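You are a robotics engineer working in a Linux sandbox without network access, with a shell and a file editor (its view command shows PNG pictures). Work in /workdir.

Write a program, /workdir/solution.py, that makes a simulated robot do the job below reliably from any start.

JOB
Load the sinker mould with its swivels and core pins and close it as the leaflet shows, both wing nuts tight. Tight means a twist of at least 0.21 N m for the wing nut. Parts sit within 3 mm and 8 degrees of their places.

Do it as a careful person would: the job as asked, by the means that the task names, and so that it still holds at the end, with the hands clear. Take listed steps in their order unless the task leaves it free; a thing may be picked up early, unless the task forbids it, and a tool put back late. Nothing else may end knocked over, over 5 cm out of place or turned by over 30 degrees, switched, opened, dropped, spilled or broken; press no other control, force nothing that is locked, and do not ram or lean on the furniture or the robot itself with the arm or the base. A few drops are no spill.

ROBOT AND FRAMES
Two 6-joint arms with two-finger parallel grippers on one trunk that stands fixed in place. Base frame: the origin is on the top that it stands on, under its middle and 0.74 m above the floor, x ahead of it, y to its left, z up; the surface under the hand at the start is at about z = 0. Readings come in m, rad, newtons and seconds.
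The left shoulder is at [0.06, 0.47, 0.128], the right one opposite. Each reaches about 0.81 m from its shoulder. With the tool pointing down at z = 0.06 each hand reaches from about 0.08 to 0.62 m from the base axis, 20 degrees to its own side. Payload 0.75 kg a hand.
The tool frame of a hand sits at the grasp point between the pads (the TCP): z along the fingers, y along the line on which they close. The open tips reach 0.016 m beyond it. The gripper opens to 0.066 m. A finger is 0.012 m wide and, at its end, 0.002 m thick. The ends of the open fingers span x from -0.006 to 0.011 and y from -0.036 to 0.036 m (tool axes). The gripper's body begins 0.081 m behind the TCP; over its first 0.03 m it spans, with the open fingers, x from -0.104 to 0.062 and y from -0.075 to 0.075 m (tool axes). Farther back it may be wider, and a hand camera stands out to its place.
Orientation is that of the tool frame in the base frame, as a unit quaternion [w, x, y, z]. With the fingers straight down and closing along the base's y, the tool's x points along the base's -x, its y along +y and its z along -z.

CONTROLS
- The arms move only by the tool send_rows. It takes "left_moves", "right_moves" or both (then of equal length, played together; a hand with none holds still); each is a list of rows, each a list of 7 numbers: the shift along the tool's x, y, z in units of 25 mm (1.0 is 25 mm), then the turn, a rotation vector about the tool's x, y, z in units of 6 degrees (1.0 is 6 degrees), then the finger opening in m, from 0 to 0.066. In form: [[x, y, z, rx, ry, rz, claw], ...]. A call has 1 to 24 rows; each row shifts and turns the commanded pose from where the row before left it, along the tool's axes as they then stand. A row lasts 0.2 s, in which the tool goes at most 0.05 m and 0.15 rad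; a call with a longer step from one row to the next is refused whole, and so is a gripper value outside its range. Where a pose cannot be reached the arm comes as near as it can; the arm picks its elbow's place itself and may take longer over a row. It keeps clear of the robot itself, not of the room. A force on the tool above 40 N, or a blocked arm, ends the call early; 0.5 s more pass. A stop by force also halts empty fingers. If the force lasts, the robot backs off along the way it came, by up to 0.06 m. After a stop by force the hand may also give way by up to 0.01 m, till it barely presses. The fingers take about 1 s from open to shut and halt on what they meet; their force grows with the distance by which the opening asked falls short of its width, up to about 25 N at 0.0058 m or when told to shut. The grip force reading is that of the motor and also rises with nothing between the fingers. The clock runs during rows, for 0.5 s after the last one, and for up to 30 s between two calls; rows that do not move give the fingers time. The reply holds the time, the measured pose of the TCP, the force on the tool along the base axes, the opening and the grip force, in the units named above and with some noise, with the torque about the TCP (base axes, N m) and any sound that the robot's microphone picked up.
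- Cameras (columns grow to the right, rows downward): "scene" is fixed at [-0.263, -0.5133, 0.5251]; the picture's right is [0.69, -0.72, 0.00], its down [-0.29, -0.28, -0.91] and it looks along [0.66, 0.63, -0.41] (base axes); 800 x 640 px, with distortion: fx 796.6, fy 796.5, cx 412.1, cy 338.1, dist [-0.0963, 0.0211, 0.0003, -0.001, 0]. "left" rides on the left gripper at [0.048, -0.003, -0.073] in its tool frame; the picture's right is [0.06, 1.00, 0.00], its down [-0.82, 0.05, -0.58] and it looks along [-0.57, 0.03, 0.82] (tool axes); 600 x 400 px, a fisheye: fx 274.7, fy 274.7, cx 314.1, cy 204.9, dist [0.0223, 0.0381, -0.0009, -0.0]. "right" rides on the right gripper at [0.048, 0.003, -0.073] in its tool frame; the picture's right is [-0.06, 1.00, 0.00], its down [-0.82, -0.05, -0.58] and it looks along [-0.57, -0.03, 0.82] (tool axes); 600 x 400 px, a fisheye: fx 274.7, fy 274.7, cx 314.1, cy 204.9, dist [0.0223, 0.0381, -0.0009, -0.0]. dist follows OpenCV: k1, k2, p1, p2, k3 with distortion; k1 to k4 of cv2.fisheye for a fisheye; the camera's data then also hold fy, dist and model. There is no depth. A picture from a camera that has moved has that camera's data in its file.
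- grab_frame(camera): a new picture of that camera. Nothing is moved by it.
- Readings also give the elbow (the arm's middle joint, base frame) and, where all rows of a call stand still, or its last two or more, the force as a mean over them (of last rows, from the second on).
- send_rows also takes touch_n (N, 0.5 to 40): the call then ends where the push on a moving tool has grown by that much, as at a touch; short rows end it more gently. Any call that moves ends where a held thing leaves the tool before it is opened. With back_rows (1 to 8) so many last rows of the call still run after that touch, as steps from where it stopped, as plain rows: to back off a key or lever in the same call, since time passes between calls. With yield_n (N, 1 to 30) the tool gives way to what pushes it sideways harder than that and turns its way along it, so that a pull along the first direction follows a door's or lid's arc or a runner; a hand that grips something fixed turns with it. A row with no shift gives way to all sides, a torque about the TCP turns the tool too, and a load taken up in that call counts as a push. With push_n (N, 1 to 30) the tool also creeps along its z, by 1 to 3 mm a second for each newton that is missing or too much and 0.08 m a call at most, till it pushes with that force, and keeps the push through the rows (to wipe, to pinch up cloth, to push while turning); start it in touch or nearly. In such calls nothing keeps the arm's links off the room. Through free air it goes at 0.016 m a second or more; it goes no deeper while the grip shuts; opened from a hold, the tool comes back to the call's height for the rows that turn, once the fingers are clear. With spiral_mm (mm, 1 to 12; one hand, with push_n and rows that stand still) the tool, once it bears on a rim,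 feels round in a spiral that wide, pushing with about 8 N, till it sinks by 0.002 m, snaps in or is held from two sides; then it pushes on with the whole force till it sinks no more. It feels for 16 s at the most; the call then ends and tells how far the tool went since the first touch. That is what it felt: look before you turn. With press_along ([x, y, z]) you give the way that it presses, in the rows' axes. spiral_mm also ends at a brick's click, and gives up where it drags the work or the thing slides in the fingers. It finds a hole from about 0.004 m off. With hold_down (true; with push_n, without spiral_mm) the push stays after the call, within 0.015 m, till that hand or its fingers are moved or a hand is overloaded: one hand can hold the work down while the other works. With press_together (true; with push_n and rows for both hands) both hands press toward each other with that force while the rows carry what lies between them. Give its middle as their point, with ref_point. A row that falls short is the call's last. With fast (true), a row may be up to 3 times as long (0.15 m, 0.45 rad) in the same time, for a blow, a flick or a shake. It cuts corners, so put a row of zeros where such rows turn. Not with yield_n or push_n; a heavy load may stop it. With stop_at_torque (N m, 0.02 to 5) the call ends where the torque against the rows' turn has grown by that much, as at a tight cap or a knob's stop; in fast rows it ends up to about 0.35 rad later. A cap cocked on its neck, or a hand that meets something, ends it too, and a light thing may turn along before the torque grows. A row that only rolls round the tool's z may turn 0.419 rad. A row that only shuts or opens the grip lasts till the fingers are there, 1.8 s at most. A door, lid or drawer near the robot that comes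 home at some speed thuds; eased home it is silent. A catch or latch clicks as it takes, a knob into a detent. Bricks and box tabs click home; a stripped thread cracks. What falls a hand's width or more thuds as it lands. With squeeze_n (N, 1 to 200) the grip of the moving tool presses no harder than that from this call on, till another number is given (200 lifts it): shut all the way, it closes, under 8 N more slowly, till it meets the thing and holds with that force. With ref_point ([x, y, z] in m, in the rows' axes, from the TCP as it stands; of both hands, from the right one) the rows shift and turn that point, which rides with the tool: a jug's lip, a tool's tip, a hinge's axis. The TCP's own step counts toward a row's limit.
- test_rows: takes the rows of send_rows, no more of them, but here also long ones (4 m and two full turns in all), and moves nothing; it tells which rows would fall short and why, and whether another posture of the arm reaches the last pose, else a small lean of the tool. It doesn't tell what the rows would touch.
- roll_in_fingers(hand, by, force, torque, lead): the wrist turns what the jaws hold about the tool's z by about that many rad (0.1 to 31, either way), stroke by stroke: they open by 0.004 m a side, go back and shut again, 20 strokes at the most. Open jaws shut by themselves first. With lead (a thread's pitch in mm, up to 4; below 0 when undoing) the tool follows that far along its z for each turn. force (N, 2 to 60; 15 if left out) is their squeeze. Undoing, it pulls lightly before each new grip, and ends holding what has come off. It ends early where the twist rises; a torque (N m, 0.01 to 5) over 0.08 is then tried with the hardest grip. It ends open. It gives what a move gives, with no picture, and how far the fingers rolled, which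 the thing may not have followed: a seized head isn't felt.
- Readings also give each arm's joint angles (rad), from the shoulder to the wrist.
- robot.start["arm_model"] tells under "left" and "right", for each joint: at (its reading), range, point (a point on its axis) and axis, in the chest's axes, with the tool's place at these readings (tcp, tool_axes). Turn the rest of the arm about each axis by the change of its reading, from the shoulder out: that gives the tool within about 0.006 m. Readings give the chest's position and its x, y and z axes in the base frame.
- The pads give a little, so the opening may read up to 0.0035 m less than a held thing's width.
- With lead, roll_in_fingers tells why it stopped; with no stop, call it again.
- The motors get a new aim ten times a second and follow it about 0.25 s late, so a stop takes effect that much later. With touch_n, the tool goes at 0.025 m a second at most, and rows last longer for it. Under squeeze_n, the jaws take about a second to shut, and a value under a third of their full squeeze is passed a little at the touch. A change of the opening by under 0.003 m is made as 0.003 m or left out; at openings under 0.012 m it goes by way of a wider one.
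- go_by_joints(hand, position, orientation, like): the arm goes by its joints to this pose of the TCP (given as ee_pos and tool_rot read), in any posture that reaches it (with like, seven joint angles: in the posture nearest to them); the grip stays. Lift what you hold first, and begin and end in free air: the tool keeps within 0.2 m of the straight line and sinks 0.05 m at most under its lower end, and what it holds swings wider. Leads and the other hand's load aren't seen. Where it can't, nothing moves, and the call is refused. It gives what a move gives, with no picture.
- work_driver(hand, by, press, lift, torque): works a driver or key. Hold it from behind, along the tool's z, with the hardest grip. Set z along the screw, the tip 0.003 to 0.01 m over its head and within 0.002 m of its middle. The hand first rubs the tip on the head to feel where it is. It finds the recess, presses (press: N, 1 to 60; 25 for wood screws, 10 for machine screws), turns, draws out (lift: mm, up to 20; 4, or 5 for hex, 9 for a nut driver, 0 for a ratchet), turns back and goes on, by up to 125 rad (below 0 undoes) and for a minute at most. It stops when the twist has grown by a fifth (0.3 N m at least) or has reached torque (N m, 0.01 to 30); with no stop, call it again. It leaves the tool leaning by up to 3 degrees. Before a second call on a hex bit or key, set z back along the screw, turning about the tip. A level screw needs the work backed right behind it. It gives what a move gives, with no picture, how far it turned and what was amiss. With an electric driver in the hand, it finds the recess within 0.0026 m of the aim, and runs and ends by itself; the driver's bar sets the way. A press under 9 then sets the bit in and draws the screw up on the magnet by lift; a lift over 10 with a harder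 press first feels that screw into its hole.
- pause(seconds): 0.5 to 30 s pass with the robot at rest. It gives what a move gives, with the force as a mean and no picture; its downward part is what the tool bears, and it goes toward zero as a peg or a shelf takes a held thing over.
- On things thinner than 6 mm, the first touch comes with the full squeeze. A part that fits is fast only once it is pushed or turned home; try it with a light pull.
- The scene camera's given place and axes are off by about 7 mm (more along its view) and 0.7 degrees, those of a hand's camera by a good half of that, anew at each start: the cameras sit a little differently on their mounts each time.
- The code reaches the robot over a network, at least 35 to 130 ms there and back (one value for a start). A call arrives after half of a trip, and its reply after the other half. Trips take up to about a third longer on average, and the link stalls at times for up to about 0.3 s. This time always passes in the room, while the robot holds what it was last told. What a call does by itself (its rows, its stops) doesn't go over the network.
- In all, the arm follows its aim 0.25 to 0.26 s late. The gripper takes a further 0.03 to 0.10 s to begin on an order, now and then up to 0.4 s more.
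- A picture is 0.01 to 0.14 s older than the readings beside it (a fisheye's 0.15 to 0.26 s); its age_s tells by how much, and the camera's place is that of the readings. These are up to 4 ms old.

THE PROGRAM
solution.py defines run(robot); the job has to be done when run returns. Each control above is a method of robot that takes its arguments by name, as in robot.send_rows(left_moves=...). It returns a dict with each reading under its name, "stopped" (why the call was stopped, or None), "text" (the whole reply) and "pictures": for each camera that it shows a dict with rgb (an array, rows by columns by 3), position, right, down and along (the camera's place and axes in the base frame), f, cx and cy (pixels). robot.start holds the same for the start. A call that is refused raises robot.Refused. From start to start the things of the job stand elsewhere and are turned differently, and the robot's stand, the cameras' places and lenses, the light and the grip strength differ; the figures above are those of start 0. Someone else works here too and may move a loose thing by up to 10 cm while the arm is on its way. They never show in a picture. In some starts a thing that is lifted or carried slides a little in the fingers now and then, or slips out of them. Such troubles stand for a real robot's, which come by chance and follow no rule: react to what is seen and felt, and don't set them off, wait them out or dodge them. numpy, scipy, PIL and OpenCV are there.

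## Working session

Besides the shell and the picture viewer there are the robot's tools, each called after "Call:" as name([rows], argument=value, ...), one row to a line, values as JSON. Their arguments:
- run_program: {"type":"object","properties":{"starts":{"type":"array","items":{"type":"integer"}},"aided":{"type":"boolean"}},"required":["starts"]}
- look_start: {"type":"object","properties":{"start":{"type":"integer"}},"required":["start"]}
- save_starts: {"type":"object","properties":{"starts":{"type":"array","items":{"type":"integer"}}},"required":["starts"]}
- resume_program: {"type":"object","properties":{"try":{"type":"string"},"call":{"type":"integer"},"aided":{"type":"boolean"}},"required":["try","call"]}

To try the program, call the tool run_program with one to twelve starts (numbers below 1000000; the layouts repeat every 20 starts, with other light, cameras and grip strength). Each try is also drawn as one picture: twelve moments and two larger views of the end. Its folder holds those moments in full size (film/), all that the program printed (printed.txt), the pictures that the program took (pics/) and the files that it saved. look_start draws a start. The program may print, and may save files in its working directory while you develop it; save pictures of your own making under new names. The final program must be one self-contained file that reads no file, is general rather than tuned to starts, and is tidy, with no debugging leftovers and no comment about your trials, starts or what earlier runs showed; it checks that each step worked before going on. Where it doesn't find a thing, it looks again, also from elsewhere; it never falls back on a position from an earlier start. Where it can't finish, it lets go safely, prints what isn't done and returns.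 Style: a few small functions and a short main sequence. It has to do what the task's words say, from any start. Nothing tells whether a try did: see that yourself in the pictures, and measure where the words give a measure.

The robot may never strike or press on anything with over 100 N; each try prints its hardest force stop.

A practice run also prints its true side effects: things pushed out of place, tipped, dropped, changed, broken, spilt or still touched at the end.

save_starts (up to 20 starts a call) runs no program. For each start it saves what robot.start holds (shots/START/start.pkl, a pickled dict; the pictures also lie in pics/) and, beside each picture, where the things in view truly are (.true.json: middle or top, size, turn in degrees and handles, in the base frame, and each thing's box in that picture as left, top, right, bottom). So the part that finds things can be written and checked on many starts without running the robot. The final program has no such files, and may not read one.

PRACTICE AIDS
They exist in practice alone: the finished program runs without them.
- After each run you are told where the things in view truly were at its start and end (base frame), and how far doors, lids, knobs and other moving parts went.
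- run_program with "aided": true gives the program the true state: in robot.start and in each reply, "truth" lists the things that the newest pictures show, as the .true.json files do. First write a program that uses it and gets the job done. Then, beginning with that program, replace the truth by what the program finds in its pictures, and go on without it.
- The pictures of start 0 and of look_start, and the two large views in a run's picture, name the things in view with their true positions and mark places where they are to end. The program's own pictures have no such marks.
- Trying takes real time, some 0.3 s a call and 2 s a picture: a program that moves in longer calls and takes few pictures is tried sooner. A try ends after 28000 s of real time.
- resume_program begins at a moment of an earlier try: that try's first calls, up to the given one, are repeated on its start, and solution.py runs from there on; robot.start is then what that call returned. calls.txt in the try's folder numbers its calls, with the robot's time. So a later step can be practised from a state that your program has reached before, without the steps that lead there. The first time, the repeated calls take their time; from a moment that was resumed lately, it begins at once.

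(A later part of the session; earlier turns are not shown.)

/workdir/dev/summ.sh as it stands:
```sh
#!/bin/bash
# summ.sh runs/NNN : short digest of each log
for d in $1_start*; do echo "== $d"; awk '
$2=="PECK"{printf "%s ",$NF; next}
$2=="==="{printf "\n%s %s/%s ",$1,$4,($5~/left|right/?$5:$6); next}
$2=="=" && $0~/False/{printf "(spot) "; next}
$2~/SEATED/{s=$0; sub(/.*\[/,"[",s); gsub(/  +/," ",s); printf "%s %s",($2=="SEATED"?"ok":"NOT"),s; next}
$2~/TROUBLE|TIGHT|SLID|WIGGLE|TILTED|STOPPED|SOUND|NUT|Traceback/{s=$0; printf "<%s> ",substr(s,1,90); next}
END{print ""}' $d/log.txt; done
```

Call:
run_program(starts=[42,46,48,58])

```text
start 42: the program ran to its end; ended at 1631 s after 1088 calls; force stops 0; side effects: none; picture: runs/035_start42/film.png
truly, at the start (base frame, m): locating dowel middle [0.445, 0.34, 0.035], turned -90.0 degrees; locating dowel middle [0.445, 0.3, 0.035], turned -90.0 degrees; barrel swivel middle [0.275, 0.265, 0.03], turned -90.0 degrees; barrel swivel middle [0.275, 0.22, 0.03], turned -90.0 degrees; barrel swivel middle [0.275, 0.175, 0.03], turned -90.0 degrees; core pin middle [0.289, -0.155, 0.031], turned -90.0 degrees; core pin middle [0.289, -0.2, 0.031], turned -90.0 degrees; core pin middle [0.289, -0.245, 0.031], turned -90.0 degrees; upper mould half middle [0.37, 0.265, 0.047], turned -90.0 degrees; sprue plate middle [0.455, -0.245, 0.03], turned -90.0 degrees; spacer collar middle [0.472, 0.055, 0.023], turned -69.0 degrees; spacer collar middle [0.502, 0.021, 0.023], turned -114.0 degrees; wing nut middle [0.356, -0.385, 0.009], turned -165.0 degrees; wing nut middle [0.416, -0.266, 0.023], turned -88.0 degrees; lower mould half middle [0.393, 0.01, 0.049], turned -90.0 degrees; mould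 project board middle [0.36, 0.01, 0.017], turned -90.0 degrees
truly, at the end (base frame, m): locating dowel middle [0.427, 0.109, 0.038], turned -76.0 degrees; locating dowel middle [0.428, -0.087, 0.038], turned -178.0 degrees; barrel swivel middle [0.372, 0.081, 0.037], turned 91.0 degrees; barrel swivel middle [0.372, 0.053, 0.037], turned -90.0 degrees; barrel swivel middle [0.373, 0.025, 0.037], turned -90.0 degrees; core pin middle [0.396, -0.031, 0.036], turned -90.0 degrees; core pin middle [0.398, -0.059, 0.036], turned -90.0 degrees; upper mould half middle [0.411, 0.011, 0.059], turned -90.0 degrees; sprue plate middle [0.402, 0.011, 0.056], turned -90.0 degrees; spacer collar middle [0.402, 0.109, 0.064], turned -86.0 degrees; spacer collar middle [0.402, -0.087, 0.064], turned -56.0 degrees; wing nut middle [0.402, 0.109, 0.077], turned -21.0 degrees; wing nut middle [0.403, -0.087, 0.077], turned 162.0 degrees; blue fishing t-shirt middle [0.405, -0.509, 0.035], its own corners (two of the hem, then the upper outer ends) [[0.41, -0.428, 0.002], [0.428, -0.504, 0.001], [0.307, -0.525, 0.001], [0.478, -0.448, 0.003]], the middle of its top edge [0.353, -0.601, 0.002], 17% lying open
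The mould is loaded and closed, and both wing nuts are tight.
calls 1088 time 2629 cpu 101

start 46: the program ran to its end; ended at 1903 s after 1280 calls; force stops 0; side effects: none; picture: runs/035_start46/film.png
truly, at the start (base frame, m): locating dowel middle [0.445, 0.34, 0.035], turned -90.0 degrees; locating dowel middle [0.445, 0.3, 0.035], turned -90.0 degrees; barrel swivel middle [0.275, 0.265, 0.03], turned -90.0 degrees; barrel swivel middle [0.275, 0.22, 0.03], turned -90.0 degrees; barrel swivel middle [0.275, 0.175, 0.03], turned -90.0 degrees; core pin middle [0.289, -0.155, 0.031], turned -90.0 degrees; core pin middle [0.289, -0.2, 0.031], turned -90.0 degrees; core pin middle [0.289, -0.245, 0.031], turned -90.0 degrees; upper mould half middle [0.37, 0.265, 0.047], turned -90.0 degrees; sprue plate middle [0.455, -0.245, 0.03], turned -90.0 degrees; spacer collar middle [0.316, 0.001, 0.023], turned 21.0 degrees; spacer collar middle [0.506, 0.036, 0.023], turned 89.0 degrees; wing nut middle [0.425, -0.385, 0.01], turned 44.0 degrees; wing nut middle [0.325, -0.296, 0.023], turned 148.0 degrees; lower mould half middle [0.393, 0.01, 0.049], turned -90.0 degrees; mould project board middle [0.36, 0.01, 0.017], turned -90.0 degrees
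truly, at the end (base frame, m): locating dowel middle [0.426, 0.109, 0.038], turned -61.0 degrees; locating dowel middle [0.428, -0.087, 0.038], turned 136.0 degrees; barrel swivel middle [0.372, 0.08, 0.037], turned 91.0 degrees; barrel swivel middle [0.371, 0.052, 0.037], turned -90.0 degrees; barrel swivel middle [0.372, 0.024, 0.037], turned -90.0 degrees; core pin middle [0.396, -0.003, 0.036], turned -90.0 degrees; core pin middle [0.396, -0.032, 0.036], turned -90.0 degrees; core pin middle [0.396, -0.06, 0.036], turned -89.0 degrees; upper mould half middle [0.41, 0.011, 0.059], turned -89.0 degrees; sprue plate middle [0.402, 0.01, 0.056], turned -90.0 degrees; spacer collar middle [0.402, -0.088, 0.065], turned 4.0 degrees; spacer collar middle [0.402, 0.108, 0.065], turned 120.0 degrees; wing nut middle [0.283, -0.093, 0.027], turned 67.0 degrees; wing nut middle [0.325, -0.296, 0.023], turned 148.0 degrees; blue fishing t-shirt middle [0.405, -0.509, 0.035], its own corners (two of the hem, then the upper outer ends) [[0.41, -0.428, 0.002], [0.428, -0.504, 0.001], [0.307, -0.525, 0.001], [0.478, -0.448, 0.003]], the middle of its top edge [0.353, -0.601, 0.002], 17% lying open
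Stopped: the wing nut is not where it was. Not done: wing nut, wing nut
calls 1280 time 2741 cpu 354

start 48: the program ran to its end; ended at 1696 s after 1204 calls; force stops 0; side effects: none; picture: runs/035_start48/film.png
truly, at the start (base frame, m): locating dowel middle [0.445, 0.34, 0.035], turned -90.0 degrees; locating dowel middle [0.445, 0.3, 0.035], turned -90.0 degrees; barrel swivel middle [0.275, 0.265, 0.03], turned -90.0 degrees; barrel swivel middle [0.275, 0.22, 0.03], turned -90.0 degrees; barrel swivel middle [0.275, 0.175, 0.03], turned -90.0 degrees; core pin middle [0.289, -0.155, 0.031], turned -90.0 degrees; core pin middle [0.289, -0.2, 0.031], turned -90.0 degrees; core pin middle [0.289, -0.245, 0.031], turned -90.0 degrees; upper mould half middle [0.37, 0.265, 0.047], turned -90.0 degrees; sprue plate middle [0.455, -0.245, 0.03], turned -90.0 degrees; spacer collar middle [0.388, -0.13, 0.023], turned 66.0 degrees; spacer collar middle [0.363, -0.19, 0.023], turned 50.0 degrees; wing nut middle [0.5, -0.346, 0.023], turned 111.0 degrees; wing nut middle [0.348, -0.367, 0.023], turned -11.0 degrees; lower mould half middle [0.393, 0.01, 0.049], turned -90.0 degrees; mould project board middle [0.36, 0.01, 0.017], turned -90.0 degrees
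truly, at the end (base frame, m): locating dowel middle [0.427, 0.108, 0.038], turned -76.0 degrees; locating dowel middle [0.427, -0.088, 0.038], turned 149.0 degrees; barrel swivel middle [0.373, 0.08, 0.037], turned 90.0 degrees; barrel swivel middle [0.372, 0.053, 0.037], turned -90.0 degrees; barrel swivel middle [0.372, 0.025, 0.037], turned -90.0 degrees; core pin middle [0.395, -0.004, 0.036], turned -90.0 degrees; core pin middle [0.396, -0.032, 0.036], turned -90.0 degrees; core pin middle [0.397, -0.06, 0.036], turned -90.0 degrees; upper mould half middle [0.41, 0.011, 0.059], turned -90.0 degrees; sprue plate middle [0.402, 0.009, 0.056], turned -90.0 degrees; spacer collar middle [0.403, 0.108, 0.065], turned -155.0 degrees; spacer collar middle [0.402, -0.088, 0.065], turned 3.0 degrees; wing nut middle [0.285, -0.096, 0.024], turned 73.0 degrees; wing nut middle [0.348, -0.368, 0.022], turned -13.0 degrees; blue fishing t-shirt middle [0.405, -0.509, 0.035], its own corners (two of the hem, then the upper outer ends) [[0.41, -0.428, 0.002], [0.428, -0.504, 0.001], [0.307, -0.525, 0.001], [0.478, -0.448, 0.003]], the middle of its top edge [0.352, -0.601, 0.002], 17% lying open
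Stopped: the wing nut is not where it was. Not done: wing nut, wing nut
calls 1204 time 2287 cpu 176

start 58: the program ran to its end; ended at 484 s after 150 calls; force stops 0; side effects: none; picture: runs/035_start58/film.png
truly, at the start (base frame, m): locating dowel middle [0.445, 0.44, 0.035], turned -90.0 degrees; locating dowel middle [0.445, 0.4, 0.035], turned -90.0 degrees; barrel swivel middle [0.275, 0.365, 0.03], turned -90.0 degrees; barrel swivel middle [0.275, 0.32, 0.03], turned -90.0 degrees; barrel swivel middle [0.275, 0.275, 0.03], turned -90.0 degrees; core pin middle [0.289, -0.055, 0.031], turned -90.0 degrees; core pin middle [0.289, -0.1, 0.031], turned -90.0 degrees; core pin middle [0.289, -0.145, 0.031], turned -90.0 degrees; upper mould half middle [0.37, 0.365, 0.047], turned -90.0 degrees; sprue plate middle [0.455, -0.145, 0.03], turned -90.0 degrees; spacer collar middle [0.316, 0.098, 0.023], turned 50.0 degrees; spacer collar middle [0.469, 0.01, 0.023], turned -101.0 degrees; wing nut middle [0.55, -0.174, 0.009], turned 80.0 degrees; wing nut middle [0.344, -0.213, 0.023], turned 111.0 degrees; lower mould half middle [0.393, 0.11, 0.049], turned -90.0 degrees; mould project board middle [0.36, 0.11, 0.017], turned -90.0 degrees
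truly, at the end (base frame, m): locating dowel middle [0.445, 0.44, 0.035], turned -90.0 degrees; locating dowel middle [0.445, 0.4, 0.035], turned -90.0 degrees; barrel swivel middle [0.275, 0.365, 0.03], turned -90.0 degrees; barrel swivel middle [0.275, 0.32, 0.03], turned -90.0 degrees; barrel swivel middle [0.275, 0.275, 0.03], turned -90.0 degrees; core pin middle [0.289, -0.055, 0.031], turned -90.0 degrees; core pin middle [0.289, -0.1, 0.031], turned -90.0 degrees; core pin middle [0.289, -0.145, 0.031], turned -90.0 degrees; upper mould half middle [0.37, 0.365, 0.047], turned -90.0 degrees; sprue plate middle [0.455, -0.145, 0.03], turned -90.0 degrees; spacer collar middle [0.316, 0.098, 0.023], turned 50.0 degrees; spacer collar middle [0.469, 0.01, 0.023], turned -101.0 degrees; wing nut middle [0.55, -0.174, 0.009], turned 80.0 degrees; wing nut middle [0.344, -0.213, 0.023], turned 111.0 degrees; blue fishing t-shirt middle [0.405, -0.409, 0.035], its own corners (two of the hem, then the upper outer ends) [[0.41, -0.328, 0.002], [0.428, -0.404, 0.001], [0.307, -0.425, 0.001], [0.478, -0.348, 0.003]], the middle of its top edge [0.353, -0.501, 0.002], 17% lying open; lower mould half middle [0.393, 0.11, 0.049], turned -90.0 degrees
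Stopped: a wing nut is not to be seen. Not done: dowel, dowel, swivel, swivel, swivel, core pin, core pin, core pin, upper half, sprue plate, collar, collar, wing nut, wing nut
calls 150 time 601 cpu 277
```

```bash
cd /workdir && cp src/*.py /tmp/src_bak1/ && dev/summ.sh runs/035 | cut -c1-330
```

```text
== runs/035_start42

65 dowel/left (spot) 0.6 
98 dowel/right < 117 SLID? 1> 1.1 ok [-0.26 -0.06 0.23] 0.3 deg
139 dowel/left 0.8 ok [-0.27 0.04 -1.04] 0.4 deg
186 swivel/left 0.4 ok [ 0.2 0.19 -0.02] 0.2 deg
232 swivel/left 0.6 ok [-0.42 -0.17 0.18] 0.3 deg
263 swivel/left 2.4! < 298 SLID? 1> < 300 SLID? 2> 0.6 ok [-0.27 -0.22 0.1 ] 1.2 deg
332 core/right 3.7! 0.8 ok [ 0.2 -0.07 -0.59] 0.7 deg
389 core/right -1.1 ok [-1.23 -0.3 -0.38] 1.3 deg
426 core/right -0.7 ok [ 1.02 0.27 -0.16] 0.5 degok [0.01 0.08 0.21] 1.8 degok [ 0.26 -0.48 -0.01] 1.5 degok [ 0.27 -0.33 0.34] 0.9 degok [ 0.5 -0.01 -0.6 ] 0.4 degok [-0.96 -0.35 -0.59] 1.3 degok [ 0.62 0.33 -0.42] 1.5 deg
478 upper/left 42.4! < 536 SLID? 1> < 542 WIGGLE> 0.9 ok [0.13 0.13 0.62] 0.3 deg
552 sprue/right < 570 SLID? 1> < 572 SLID? 2> < 596 WIGGLE> 0.3 ok [-0.18 -0.51 0.32] 0.3 deg
601 collar/left 0.6 ok [ 0.15 0.52 -0.5 ] 0.9 deg
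643 collar/left < 658 SLID? 1> < 660 SLID? 2> (spot) < 666 SLID? 1> 1.1 
686 collar/right < 708 SLID? 1> 0.2 ok [-0.01 -0.24 1.3 ] 0.4 deg
734 wing/right (spot) 0.6 
767 wing/left 1.0 ok [0.44 0.2 0.38] 0.6 deg
811 screw/left < 895 STOPPED send_rows stopped in row 12 (left hand): the torque grew by the amount asked;> < 898   TIGHT q 0.10 twist 0.51 idle 0.11 open 11.4 [41.96 98.8  79.5 ]> 
904 wing/right < 924 SLID? 1> < 926 SLID? 2> (spot) 0.4 
952 wing/right < 986 SLID? 1> 0.9 ok [ 0.2 -0.16 0.78] 0.7 deg
991 screw/right <1078 STOPPED send_rows stopped in row 22 (right hand): the torque grew by the amount asked> <1081   TIGHT q 1.65 twist 0.45 idle 0.08 open 11.7 [ 41.72 -96.89  79.53]> 
== runs/035_start46

73 dowel/left (spot) 0.9 
106 dowel/right 0.9 ok [0.01 0.23 0.62] 0.3 deg
144 dowel/left < 161 SLID? 1> < 163 SLID? 2> (spot) 3.6 
179 dowel/left < 198 SLID? 1> 0.3 ok [-0.42 -0.27 -0.66] 0.6 deg
219 swivel/left 1.3 ok [-0.71 -0.48 0.44] 0.6 deg
252 swivel/left 0.7 ok [-0.7 -0.51 0.18] 0.6 deg
290 swivel/left 0.5 ok [-1.1 0.2 0.35] 0.7 deg
322 core/right 0.0 ok [-0.48 0.02 -0.62] 0.5 deg
356 core/right -0.1 ok [-1.16 -0.17 -0.48] 1.6 deg
388 core/right -0.5 ok [-0.72 -0.61 -0.36] 1.1 degok [-0.26 -0.92 -0.26] 1.2 degok [-0.44 -0.75 -0.06] 0.1 degNOT [-1.14 0.29 2.23] 0.9 deg
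433 swivel/left 1.2 ok [-0.54 -0.53 0.18] 0.9 degok [-0.26 -0.05 -0.5 ] 0.4 degok [-0.97 -0.28 -0.43] 1.2 degok [-1.11 -0.86 -0.45] 0.5 deg
473 upper/left < 507 WIGGLE> < 512 WIGGLE> < 518 WIGGLE> < 524 WIGGLE> 14.0 ok [-0.1 0.61 0.11] 0.8 deg
529 sprue/right < 561 SLID? 1> < 568 WIGGLE> 2.3 ok [0.54 0.51 0.49] 1.2 deg
582 collar/left < 604 SLID? 1> 1.0 ok [-0.2 -0.06 -0.67] 1.0 deg
626 collar/right 0.9 ok [-0.17 -0.15 0.87] 0.8 deg
670 wing/right < 686 SLID? 1> (spot) < 694 SLID? 1> 0.4 
710 wing/right < 727 TROUBLE the wing nut is not where it was> 
741 wing/right (spot) < 759 SLID? 1> 1.1 
780 wing/right < 796 SLID? 1> < 798 SLID? 2> (spot) 0.5 
813 wing/right (spot) < 830 SLID? 1> < 832 SLID? 2> 0.8 
846 wing/right (spot) 0.7 
881 wing/right (spot) 0.7 
917 wing/right (spot) < 936 SLID? 1> -0.1 
949 wing/right (spot) < 968 SLID? 1> < 970 SLID? 2> 0.0 
982 wing/right < 998 SLID? 1> <1000 SLID? 2> (spot) 0.6 
1014 wing/right <1029 STOPPED send_rows stopped in row 5 (right hand): the held thing left the tool; the co> <1030 TROUBLE the right arm was stopped> 
1044 wing/right (spot) 0.1 <1076 TROUBLE the wing nut is not where it was> <1087 SOUND ['heard: thud']> 
1154 wing/right (spot) -0.2 
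1187 wing/right (spot) 0.7 
1219 wing/right (spot) 0.5 
1250 wing/right (spot) 0.7 
== runs/035_start48

63 dowel/left (spot) 0.6 
102 dowel/right 0.1 ok [ 0.11 0.34 -0.08] 0.4 deg
147 dowel/left < 164 SLID? 1> < 168 SLID? 1> < 172 SLID? 1> 0.9 ok [-0.45 -0.33 -1.05] 0.6 deg
193 swivel/left 2.7! 0.8 ok [0.32 0.54 0.04] 0.7 deg
241 swivel/left 0.8 ok [-0.2 0.51 0.2 ] 0.6 deg
281 swivel/left 0.9 ok [0.35 0.04 0.2 ] 0.7 deg
316 core/right -0.8 ok [-1.03 -0.54 -0.57] 1.0 deg
351 core/right -0.2 ok [-0.72 -0.06 -0.57] 1.3 deg
384 core/right -0.6 ok [ 1.23 0.22 -0.36] 2.0 degok [ 0.34 0.24 -0.15] 0.4 degok [ 0.03 0.31 -0.14] 0.3 degok [ 0.79 -0.07 0.16] 0.7 degok [-0.69 -0.57 -0.54] 1.1 degok [-0.53 -0.21 -0.64] 0.7 degok [ 0.78 -0.08 -0.67] 1.0 deg
434 upper/left 42.1! < 486 SLID? 1> 1.0 ok [0.04 0.84 0.66] 0.3 deg
503 sprue/right < 540 WIGGLE> 1.0 ok [-0.01 -0.4 0.53] 1.0 deg
545 collar/right (spot) 0.9 
577 collar/left 0.6 ok [0.22 0.42 1.21] 0.9 deg
622 collar/right < 641 SLID? 1> 0.2 ok [ 0.24 -0.22 1.11] 0.6 deg
666 wing/right (spot) 0.9 < 702 TROUBLE the wing nut is not where it was> 
716 wing/right < 739 SLID? 1> (spot) 0.7 < 757 TROUBLE the wing nut is not where it was> 
771 wing/right (spot) 0.1 
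802 wing/right < 807 TROUBLE the wing nut is not where it was> 
821 wing/right < 837 SLID? 1> < 839 SLID? 2> (spot) -0.1 < 855 TROUBLE the wing nut is not where it was> 
869 wing/right < 885 SLID? 1> < 887 SLID? 2> (spot) 0.6 
902 wing/right < 924 TROUBLE the wing nut is not where it was> 
938 wing/right (spot) < 955 SLID? 1> 0.8 
971 wing/right < 976 TROUBLE the wing nut is not where it was> 
990 wing/right <1006 SLID? 1> <1008 SLID? 2> (spot) 0.3 
1024 wing/right (spot) 0.8 
1056 wing/right (spot) 0.7 
1088 wing/right (spot) <1114 SLID? 1> 0.1 
1129 wing/right <1146 SLID? 1> <1148 SLID? 2> (spot) 0.4 
1164 wing/right (spot) 0.2 
1198 wing/right <1203 TROUBLE the wing nut is not where it was> 
== runs/035_start58
```

View /workdir/runs/035_start42/film.png

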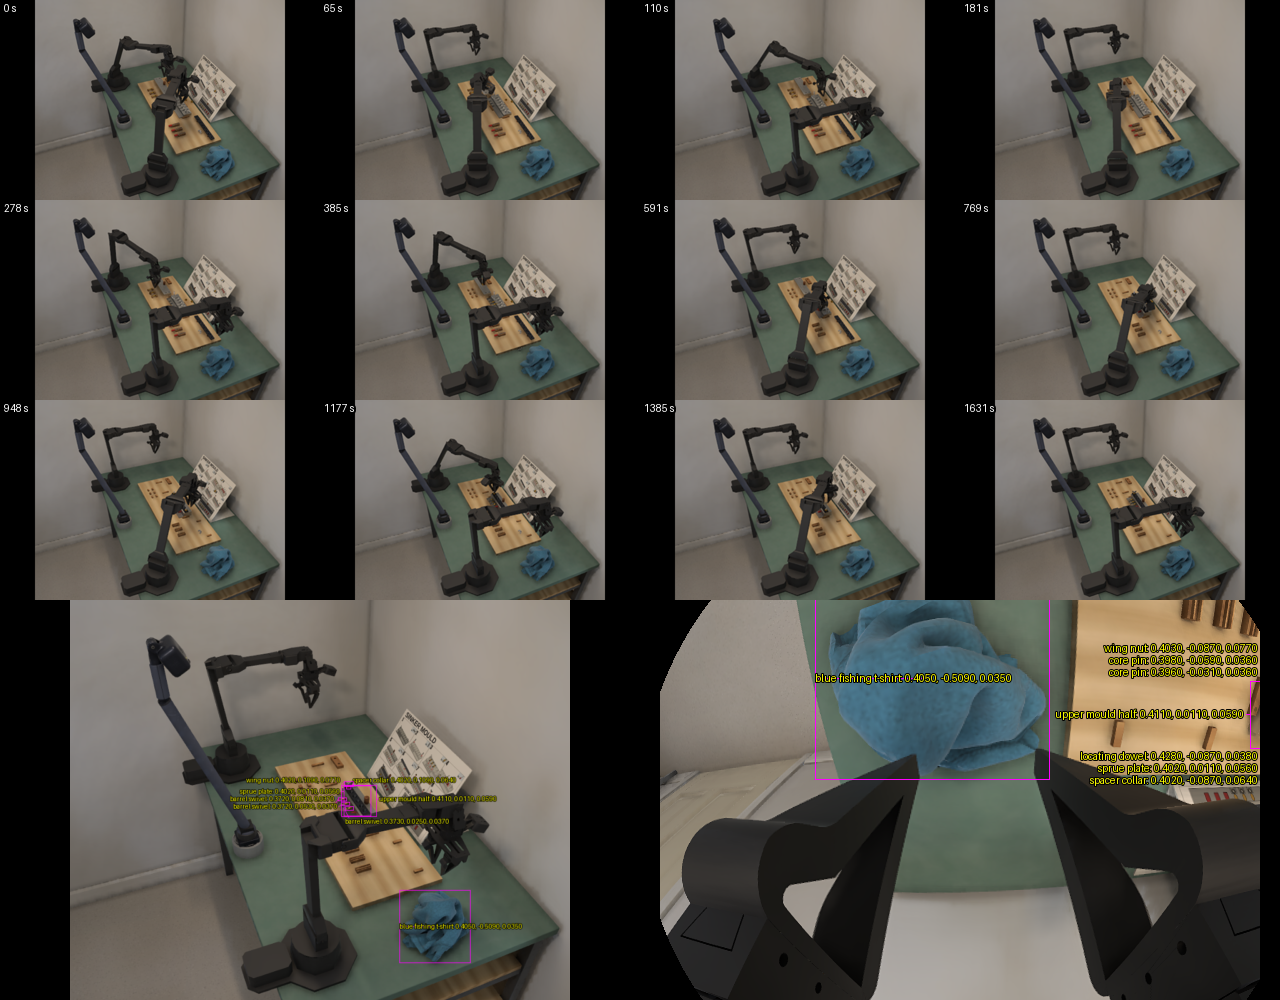

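```bash
cd /workdir && ls runs | tail -12 && wc -l src/*.py && cat dev/summ.sh
```

```text
030_start22
031_start22
032_start22
033_start21
033_start27
033_start33
033_start40
034_start33
035_start42
035_start46
035_start48
035_start58
  169 src/10_geom.py
  125 src/20_shapes.py
  110 src/25_kinds.py
  181 src/30_vision.py
   57 src/35_terrain.py
   61 src/40_kinematics.py
  103 src/45_gauge.py
  175 src/50_arm.py
  106 src/55_route.py
  106 src/60_cell.py
  143 src/65_sight.py
   56 src/67_search.py
  175 src/70_moves.py
   77 src/75_nuts.py
   68 src/80_main.py
 1712 total
#!/bin/bash
# summ.sh runs/NNN : short digest of each log
for d in $1_start*; do echo "== $d"; awk '
$2=="PECK"{printf "%s ",$NF; next}
$2=="==="{printf "\n%s %s/%s ",$1,$4,($5~/left|right/?$5:$6); next}
$2=="=" && $0~/False/{printf "(spot) "; next}
$2~/SEATED/{s=$0; sub(/.*\[/,"[",s); gsub(/  +/," ",s); printf "%s %s",($2=="SEATED"?"ok":"NOT"),s; next}
$2~/TROUBLE|TIGHT|SLID|WIGGLE|TILTED|STOPPED|SOUND|NUT|Traceback/{s=$0; printf "<%s> ",substr(s,1,90); next}
END{print ""}' $d/log.txt; done
```

```bash
cd /workdir && cat src/80_main.py src/70_moves.py
```

```text
# ----------------------------------------------------------------------- job

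def fit(cell, part):
    """Gets one part into its place, making good what goes wrong on the way."""
    stuck, reason = False, f"the {part.kind.name} does not stay in its place"
    for _ in range(16):
        try:
            if stuck:
                recover(cell)
            stuck = False
            if part.pose is None:
                find_again(cell, part)
            if not is_seated(part):
                carry(cell, part)
                continue
            if part.kind is NUT:
                tighten(cell, part)
            else:
                part.pose = pose((*part.pose[:2, 3], part.goal[2, 3]))
            part.fitted = True
            return
        except Trouble as trouble:
            stuck, reason = True, trouble
    raise Failure(reason)


def review(cell, parts):
    """Looks once more at the parts that the upper half will hide, and puts back any that has shifted."""
    for kind in (SWIVEL, PIN):
        group = [part for part in parts if part.kind is kind]
        pictures = cell.inspect(group[1].goal[:3, 3], 45, 2)
        for part in group:
            if not find_part(cell, part, pictures):
                part.last_seen, part.pose = part.pose, None
            part.fitted = False
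    for part in parts:
        if not part.fitted:
            fit(cell, part)


def stand_clear(cell):
    """Gets both hands empty and away from the mould."""
    with suppress(Trouble):
        if cell.active and cell.active.part:
            recover(cell)
    with suppress(Trouble):
        if cell.active:
            cell.park(cell.active)


def run(robot):
    cell = Cell(robot)
    inner, outer = cell.parts[:8], cell.parts[8:]
    try:
        for arm in cell.arms:
            cell.get_bearings(arm)
        search(cell, [part for part in outer if part.pose is None])
        for part in inner:
            fit(cell, part)
        review(cell, inner)
        for part in outer:
            fit(cell, part)
        print("The mould is loaded and closed, and both wing nuts are tight.")
    except (Failure, Trouble) as reason:
        print(f"Stopped: {reason}. Not done:", ", ".join(part.kind.name for part in cell.parts if not part.fitted))
    stand_clear(cell)


# --------------------------------------------------------------------- moves

NUDGES = ((0, 0), (0, 0), (0, 0), (0.8, 0), (-0.8, 0), (0, 0.8), (0, -0.8), (0, 0), (1.6, 0), (-1.6, 0))


def aside(cell, arm, tool, opening):
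    """A pose back from tool and to one side, for a second view of what lies there."""
    poses = np.array([tool @ shift(x, 40 * side, -50) for x in (0, -15, 15) for side in SIDES])
    return poses[np.argmin(strain(arm, poses, opening, cell.terrain(), 0))]


def backdrop(cell, arm):
    """A pose near the hand's in which the held part shows against the bare board."""
    terrain, outline = cell.terrain(), apply(arm.tool @ arm.held, arm.part.kind.shape.skin)
    eye = (arm.tool @ arm.gauge.mount)[:3, 3]
    moves = np.array([(x, y, 10) for x in range(-80, 81, 20) for y in range(-60, 61, 20)])
    behind = np.vstack([eye + (outline - eye) * (eye[2] + 10 - z) / (eye[2] - outline[:, 2:]) for z in (BOARD_TOP, PLATE_SEAT)])
    clutter = (np.abs(terrain.height(behind + moves[:, None]) - BOARD_TOP) > 1).mean(1)
    tools = twists(np.c_[moves, 0 * moves]) @ arm.tool
    return tools[np.argmin(strain(arm, tools, arm.opening, terrain, 0) + 5 * clutter + np.linalg.norm(moves, axis=1) / 100)]


def lose(part):
    part.last_seen, part.pose = part.pose, None
    raise Trouble(f"the {part.kind.name} is not where it was")


def pick(cell, arm, part, grasp, width):
    cell.use(arm)
    cell.travel(arm, aside(cell, arm, part.pose @ grasp, width + 9), width + 9)
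    pictures = [cell.look(arm)]
    find_part(cell, part, pictures)
    arm.glide(shift(z=35) @ part.pose @ grasp, 0.4)
    arm.glide(shift(z=20) @ part.pose @ grasp)
    pictures.append(cell.look(arm))
    if not find_part(cell, part, pictures) or agreement(part.kind.shape, part.pose, pictures[1:], cell.things(part)) < 0.2:
        lose(part)
    arm.run_in(shift(z=4) @ part.pose @ grasp, PAD, 1.5)
    arm.sink(shift(z=0.3) @ part.pose @ grasp, PAD)
    arm.grip(0)
    if not max(width - 6, 1) < arm.opening < width + 2:
        lose(part)
    held = inv(arm.tool) @ part.pose
    arm.part, arm.held, arm.span = part, shift(y=-apply(held, apply(grasp, PAD))[1]) @ held, arm.opening
    way = part.goal[:3, 3] - part.pose[:3, 3]
    arm.lift(30 + (max(way[2] + part.kind.entry - 12, 0) if np.hypot(*way[:2]) < 20 else 0))
    check_hold(cell, arm)


def check_hold(cell, arm):
    if not arm.holds:
        raise Trouble(f"the {arm.part.kind.name} has slipped out of the fingers")
    cell.look(arm)
    slid = has_slid(arm, arm.views[-1:])
    if slid:
        arm.glide(shift(-8, 0, 8) @ arm.tool)
        cell.look(arm)
        arm.views = arm.views[-2:]
        slid = has_slid(arm, arm.views)
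    arm.held, _ = see_held(arm, arm.views, slid)


def foot(arm, goal):
    """The point of the tool that lies under the held part's origin, level with its underside, when it is at goal."""
    bottom = apply(goal, arm.part.kind.shape.skin)[:, 2].min()
    return apply(arm.held @ inv(goal), np.r_[goal[:2, 3], bottom])


def has_entered(cell, arm, goal):
    """Whether the held part is down over its studs; one that is held up has slid or turned in the fingers."""
    cell.look(arm)
    held, _ = see_held(arm, arm.views[-1:], has_slid(arm, arm.views[-1:]))
    holes = [(STUD_X, END_Y * side, goal[2, 3]) for side in SIDES] if arm.load else [goal[:3, 3]]
    motion = arm.tool @ held @ inv(goal)
    return apply(motion, holes)[:, 2].max() < STUD_TOP - 1.5 and angle(motion[:3, 2], Z) < 15


def lower(cell, arm, goal, entry):
    """Lowers the held part to goal, which it can first meet entry mm higher; tells whether it went in."""
    target, point = goal @ inv(arm.held), foot(arm, goal)
    arm.run_in(shift(z=entry + (3 if arm.load else 1.5)) @ target, point, 0.9 if entry else 2.5)
    arm.sink(shift(z=max(entry - 6, 0.3)) @ target, point)
    miss = arm.miss(target, point)
    if entry < 4:
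        return miss[2] > -1.8 or entry == 0
    if -miss[2] > entry - min(3.5, entry / 2) or np.hypot(*miss[:2]) > 3:
        return False
    if arm.part.kind is NUT:
        return has_entered(cell, arm, goal)
    if arm.load and not has_entered(cell, arm, goal):
        arm.wiggle(point)
        arm.sink(shift(z=entry - 9) @ target, point)
        if not has_entered(cell, arm, goal):
            return False
    for attempt in range(7):
        if arm.sink(shift(z=0.8) @ target, point, 3) or arm.miss(target, point)[2] > -2.5:
            break
        if attempt % 2:
            arm.lift(4)
        else:
            arm.wiggle(point)
    return True


def put(cell, arm, goal, entry):
    """Brings the held part to goal, trying a little to each side if it is held up."""
    for nudge in NUDGES:
        cell.travel(arm, shift(z=entry + 28) @ goal @ inv(arm.held))
        check_hold(cell, arm)
        arm.glide(shift(z=entry + 14) @ goal @ inv(arm.held))
        check_hold(cell, arm)
        if lower(cell, arm, pose(arm.tool[:3, :2] @ nudge * (1, 1, 0)) @ goal, entry):
            return
        arm.glide(shift(z=entry + 26) @ goal @ inv(arm.held), 0.25)
        if not arm.load:
            cell.travel(arm, backdrop(cell, arm))
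        arm.views = []
        check_hold(cell, arm)
    raise Trouble(f"the {arm.part.kind.name} does not go in")


def look_back(cell, arm, part):
    """Draws the open hand back from a part and finds it from two sides."""
    tool = arm.tool
    arm.lift(30)
    pictures = [cell.look(arm)]
    arm.glide(shift(z=10) @ aside(cell, arm, tool, arm.opening), 0.4)
    pictures.append(cell.look(arm))
    if not find_part(cell, part, pictures):
        lose(part)


def let_go(cell, arm, rest):
    """Opens the fingers and looks where the part has come to lie."""
    part = arm.part
    arm.grip(arm.span + 8.5)
    part.pose, arm.part = rest, None
    look_back(cell, arm, part)


def is_seated(part):
    offset = (part.pose - part.goal)[:3, 3]
    errors = part.kind.mismatch(part.pose, part.goal)
    if part.kind is NUT:
        errors = max(np.hypot(*offset[:2]), offset[2]), angle(part.pose[:3, 2], Z)
    return all(np.less(errors, part.kind.play))


def carry(cell, part):
    """Takes a part one stage nearer to its goal."""
    route, kind = Route(cell.arms, part, cell.terrain(part)), part.kind
    arm, part.pose, grasp, width = route.first_grasp(part.pose)
    pick(cell, arm, part, grasp, width)
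    end, rest, final = route.destination(arm, True)
    put(cell, arm, end, kind.entry if final else 0)
    let_go(cell, arm, arm.tool @ arm.held if final and kind.entry > 6 else rest)


def recover(cell):
    """Gets the working hand free and empty after a trouble."""
    arm = cell.active
    part = arm.part
    if part and arm.holds:
        arm.lift(max(100 - apply(arm.tool, PAD)[2], 10))
        check_hold(cell, arm)
        end, rest, _ = Route(cell.arms, part, cell.terrain(part)).destination(arm, False)
        put(cell, arm, end, 0)
        let_go(cell, arm, rest)
    else:
        if part:
            part.last_seen, part.pose, arm.part = arm.tool @ arm.held, None, None
        arm.grip(max(arm.opening + 8, arm.asked))
        arm.lift(30)
```

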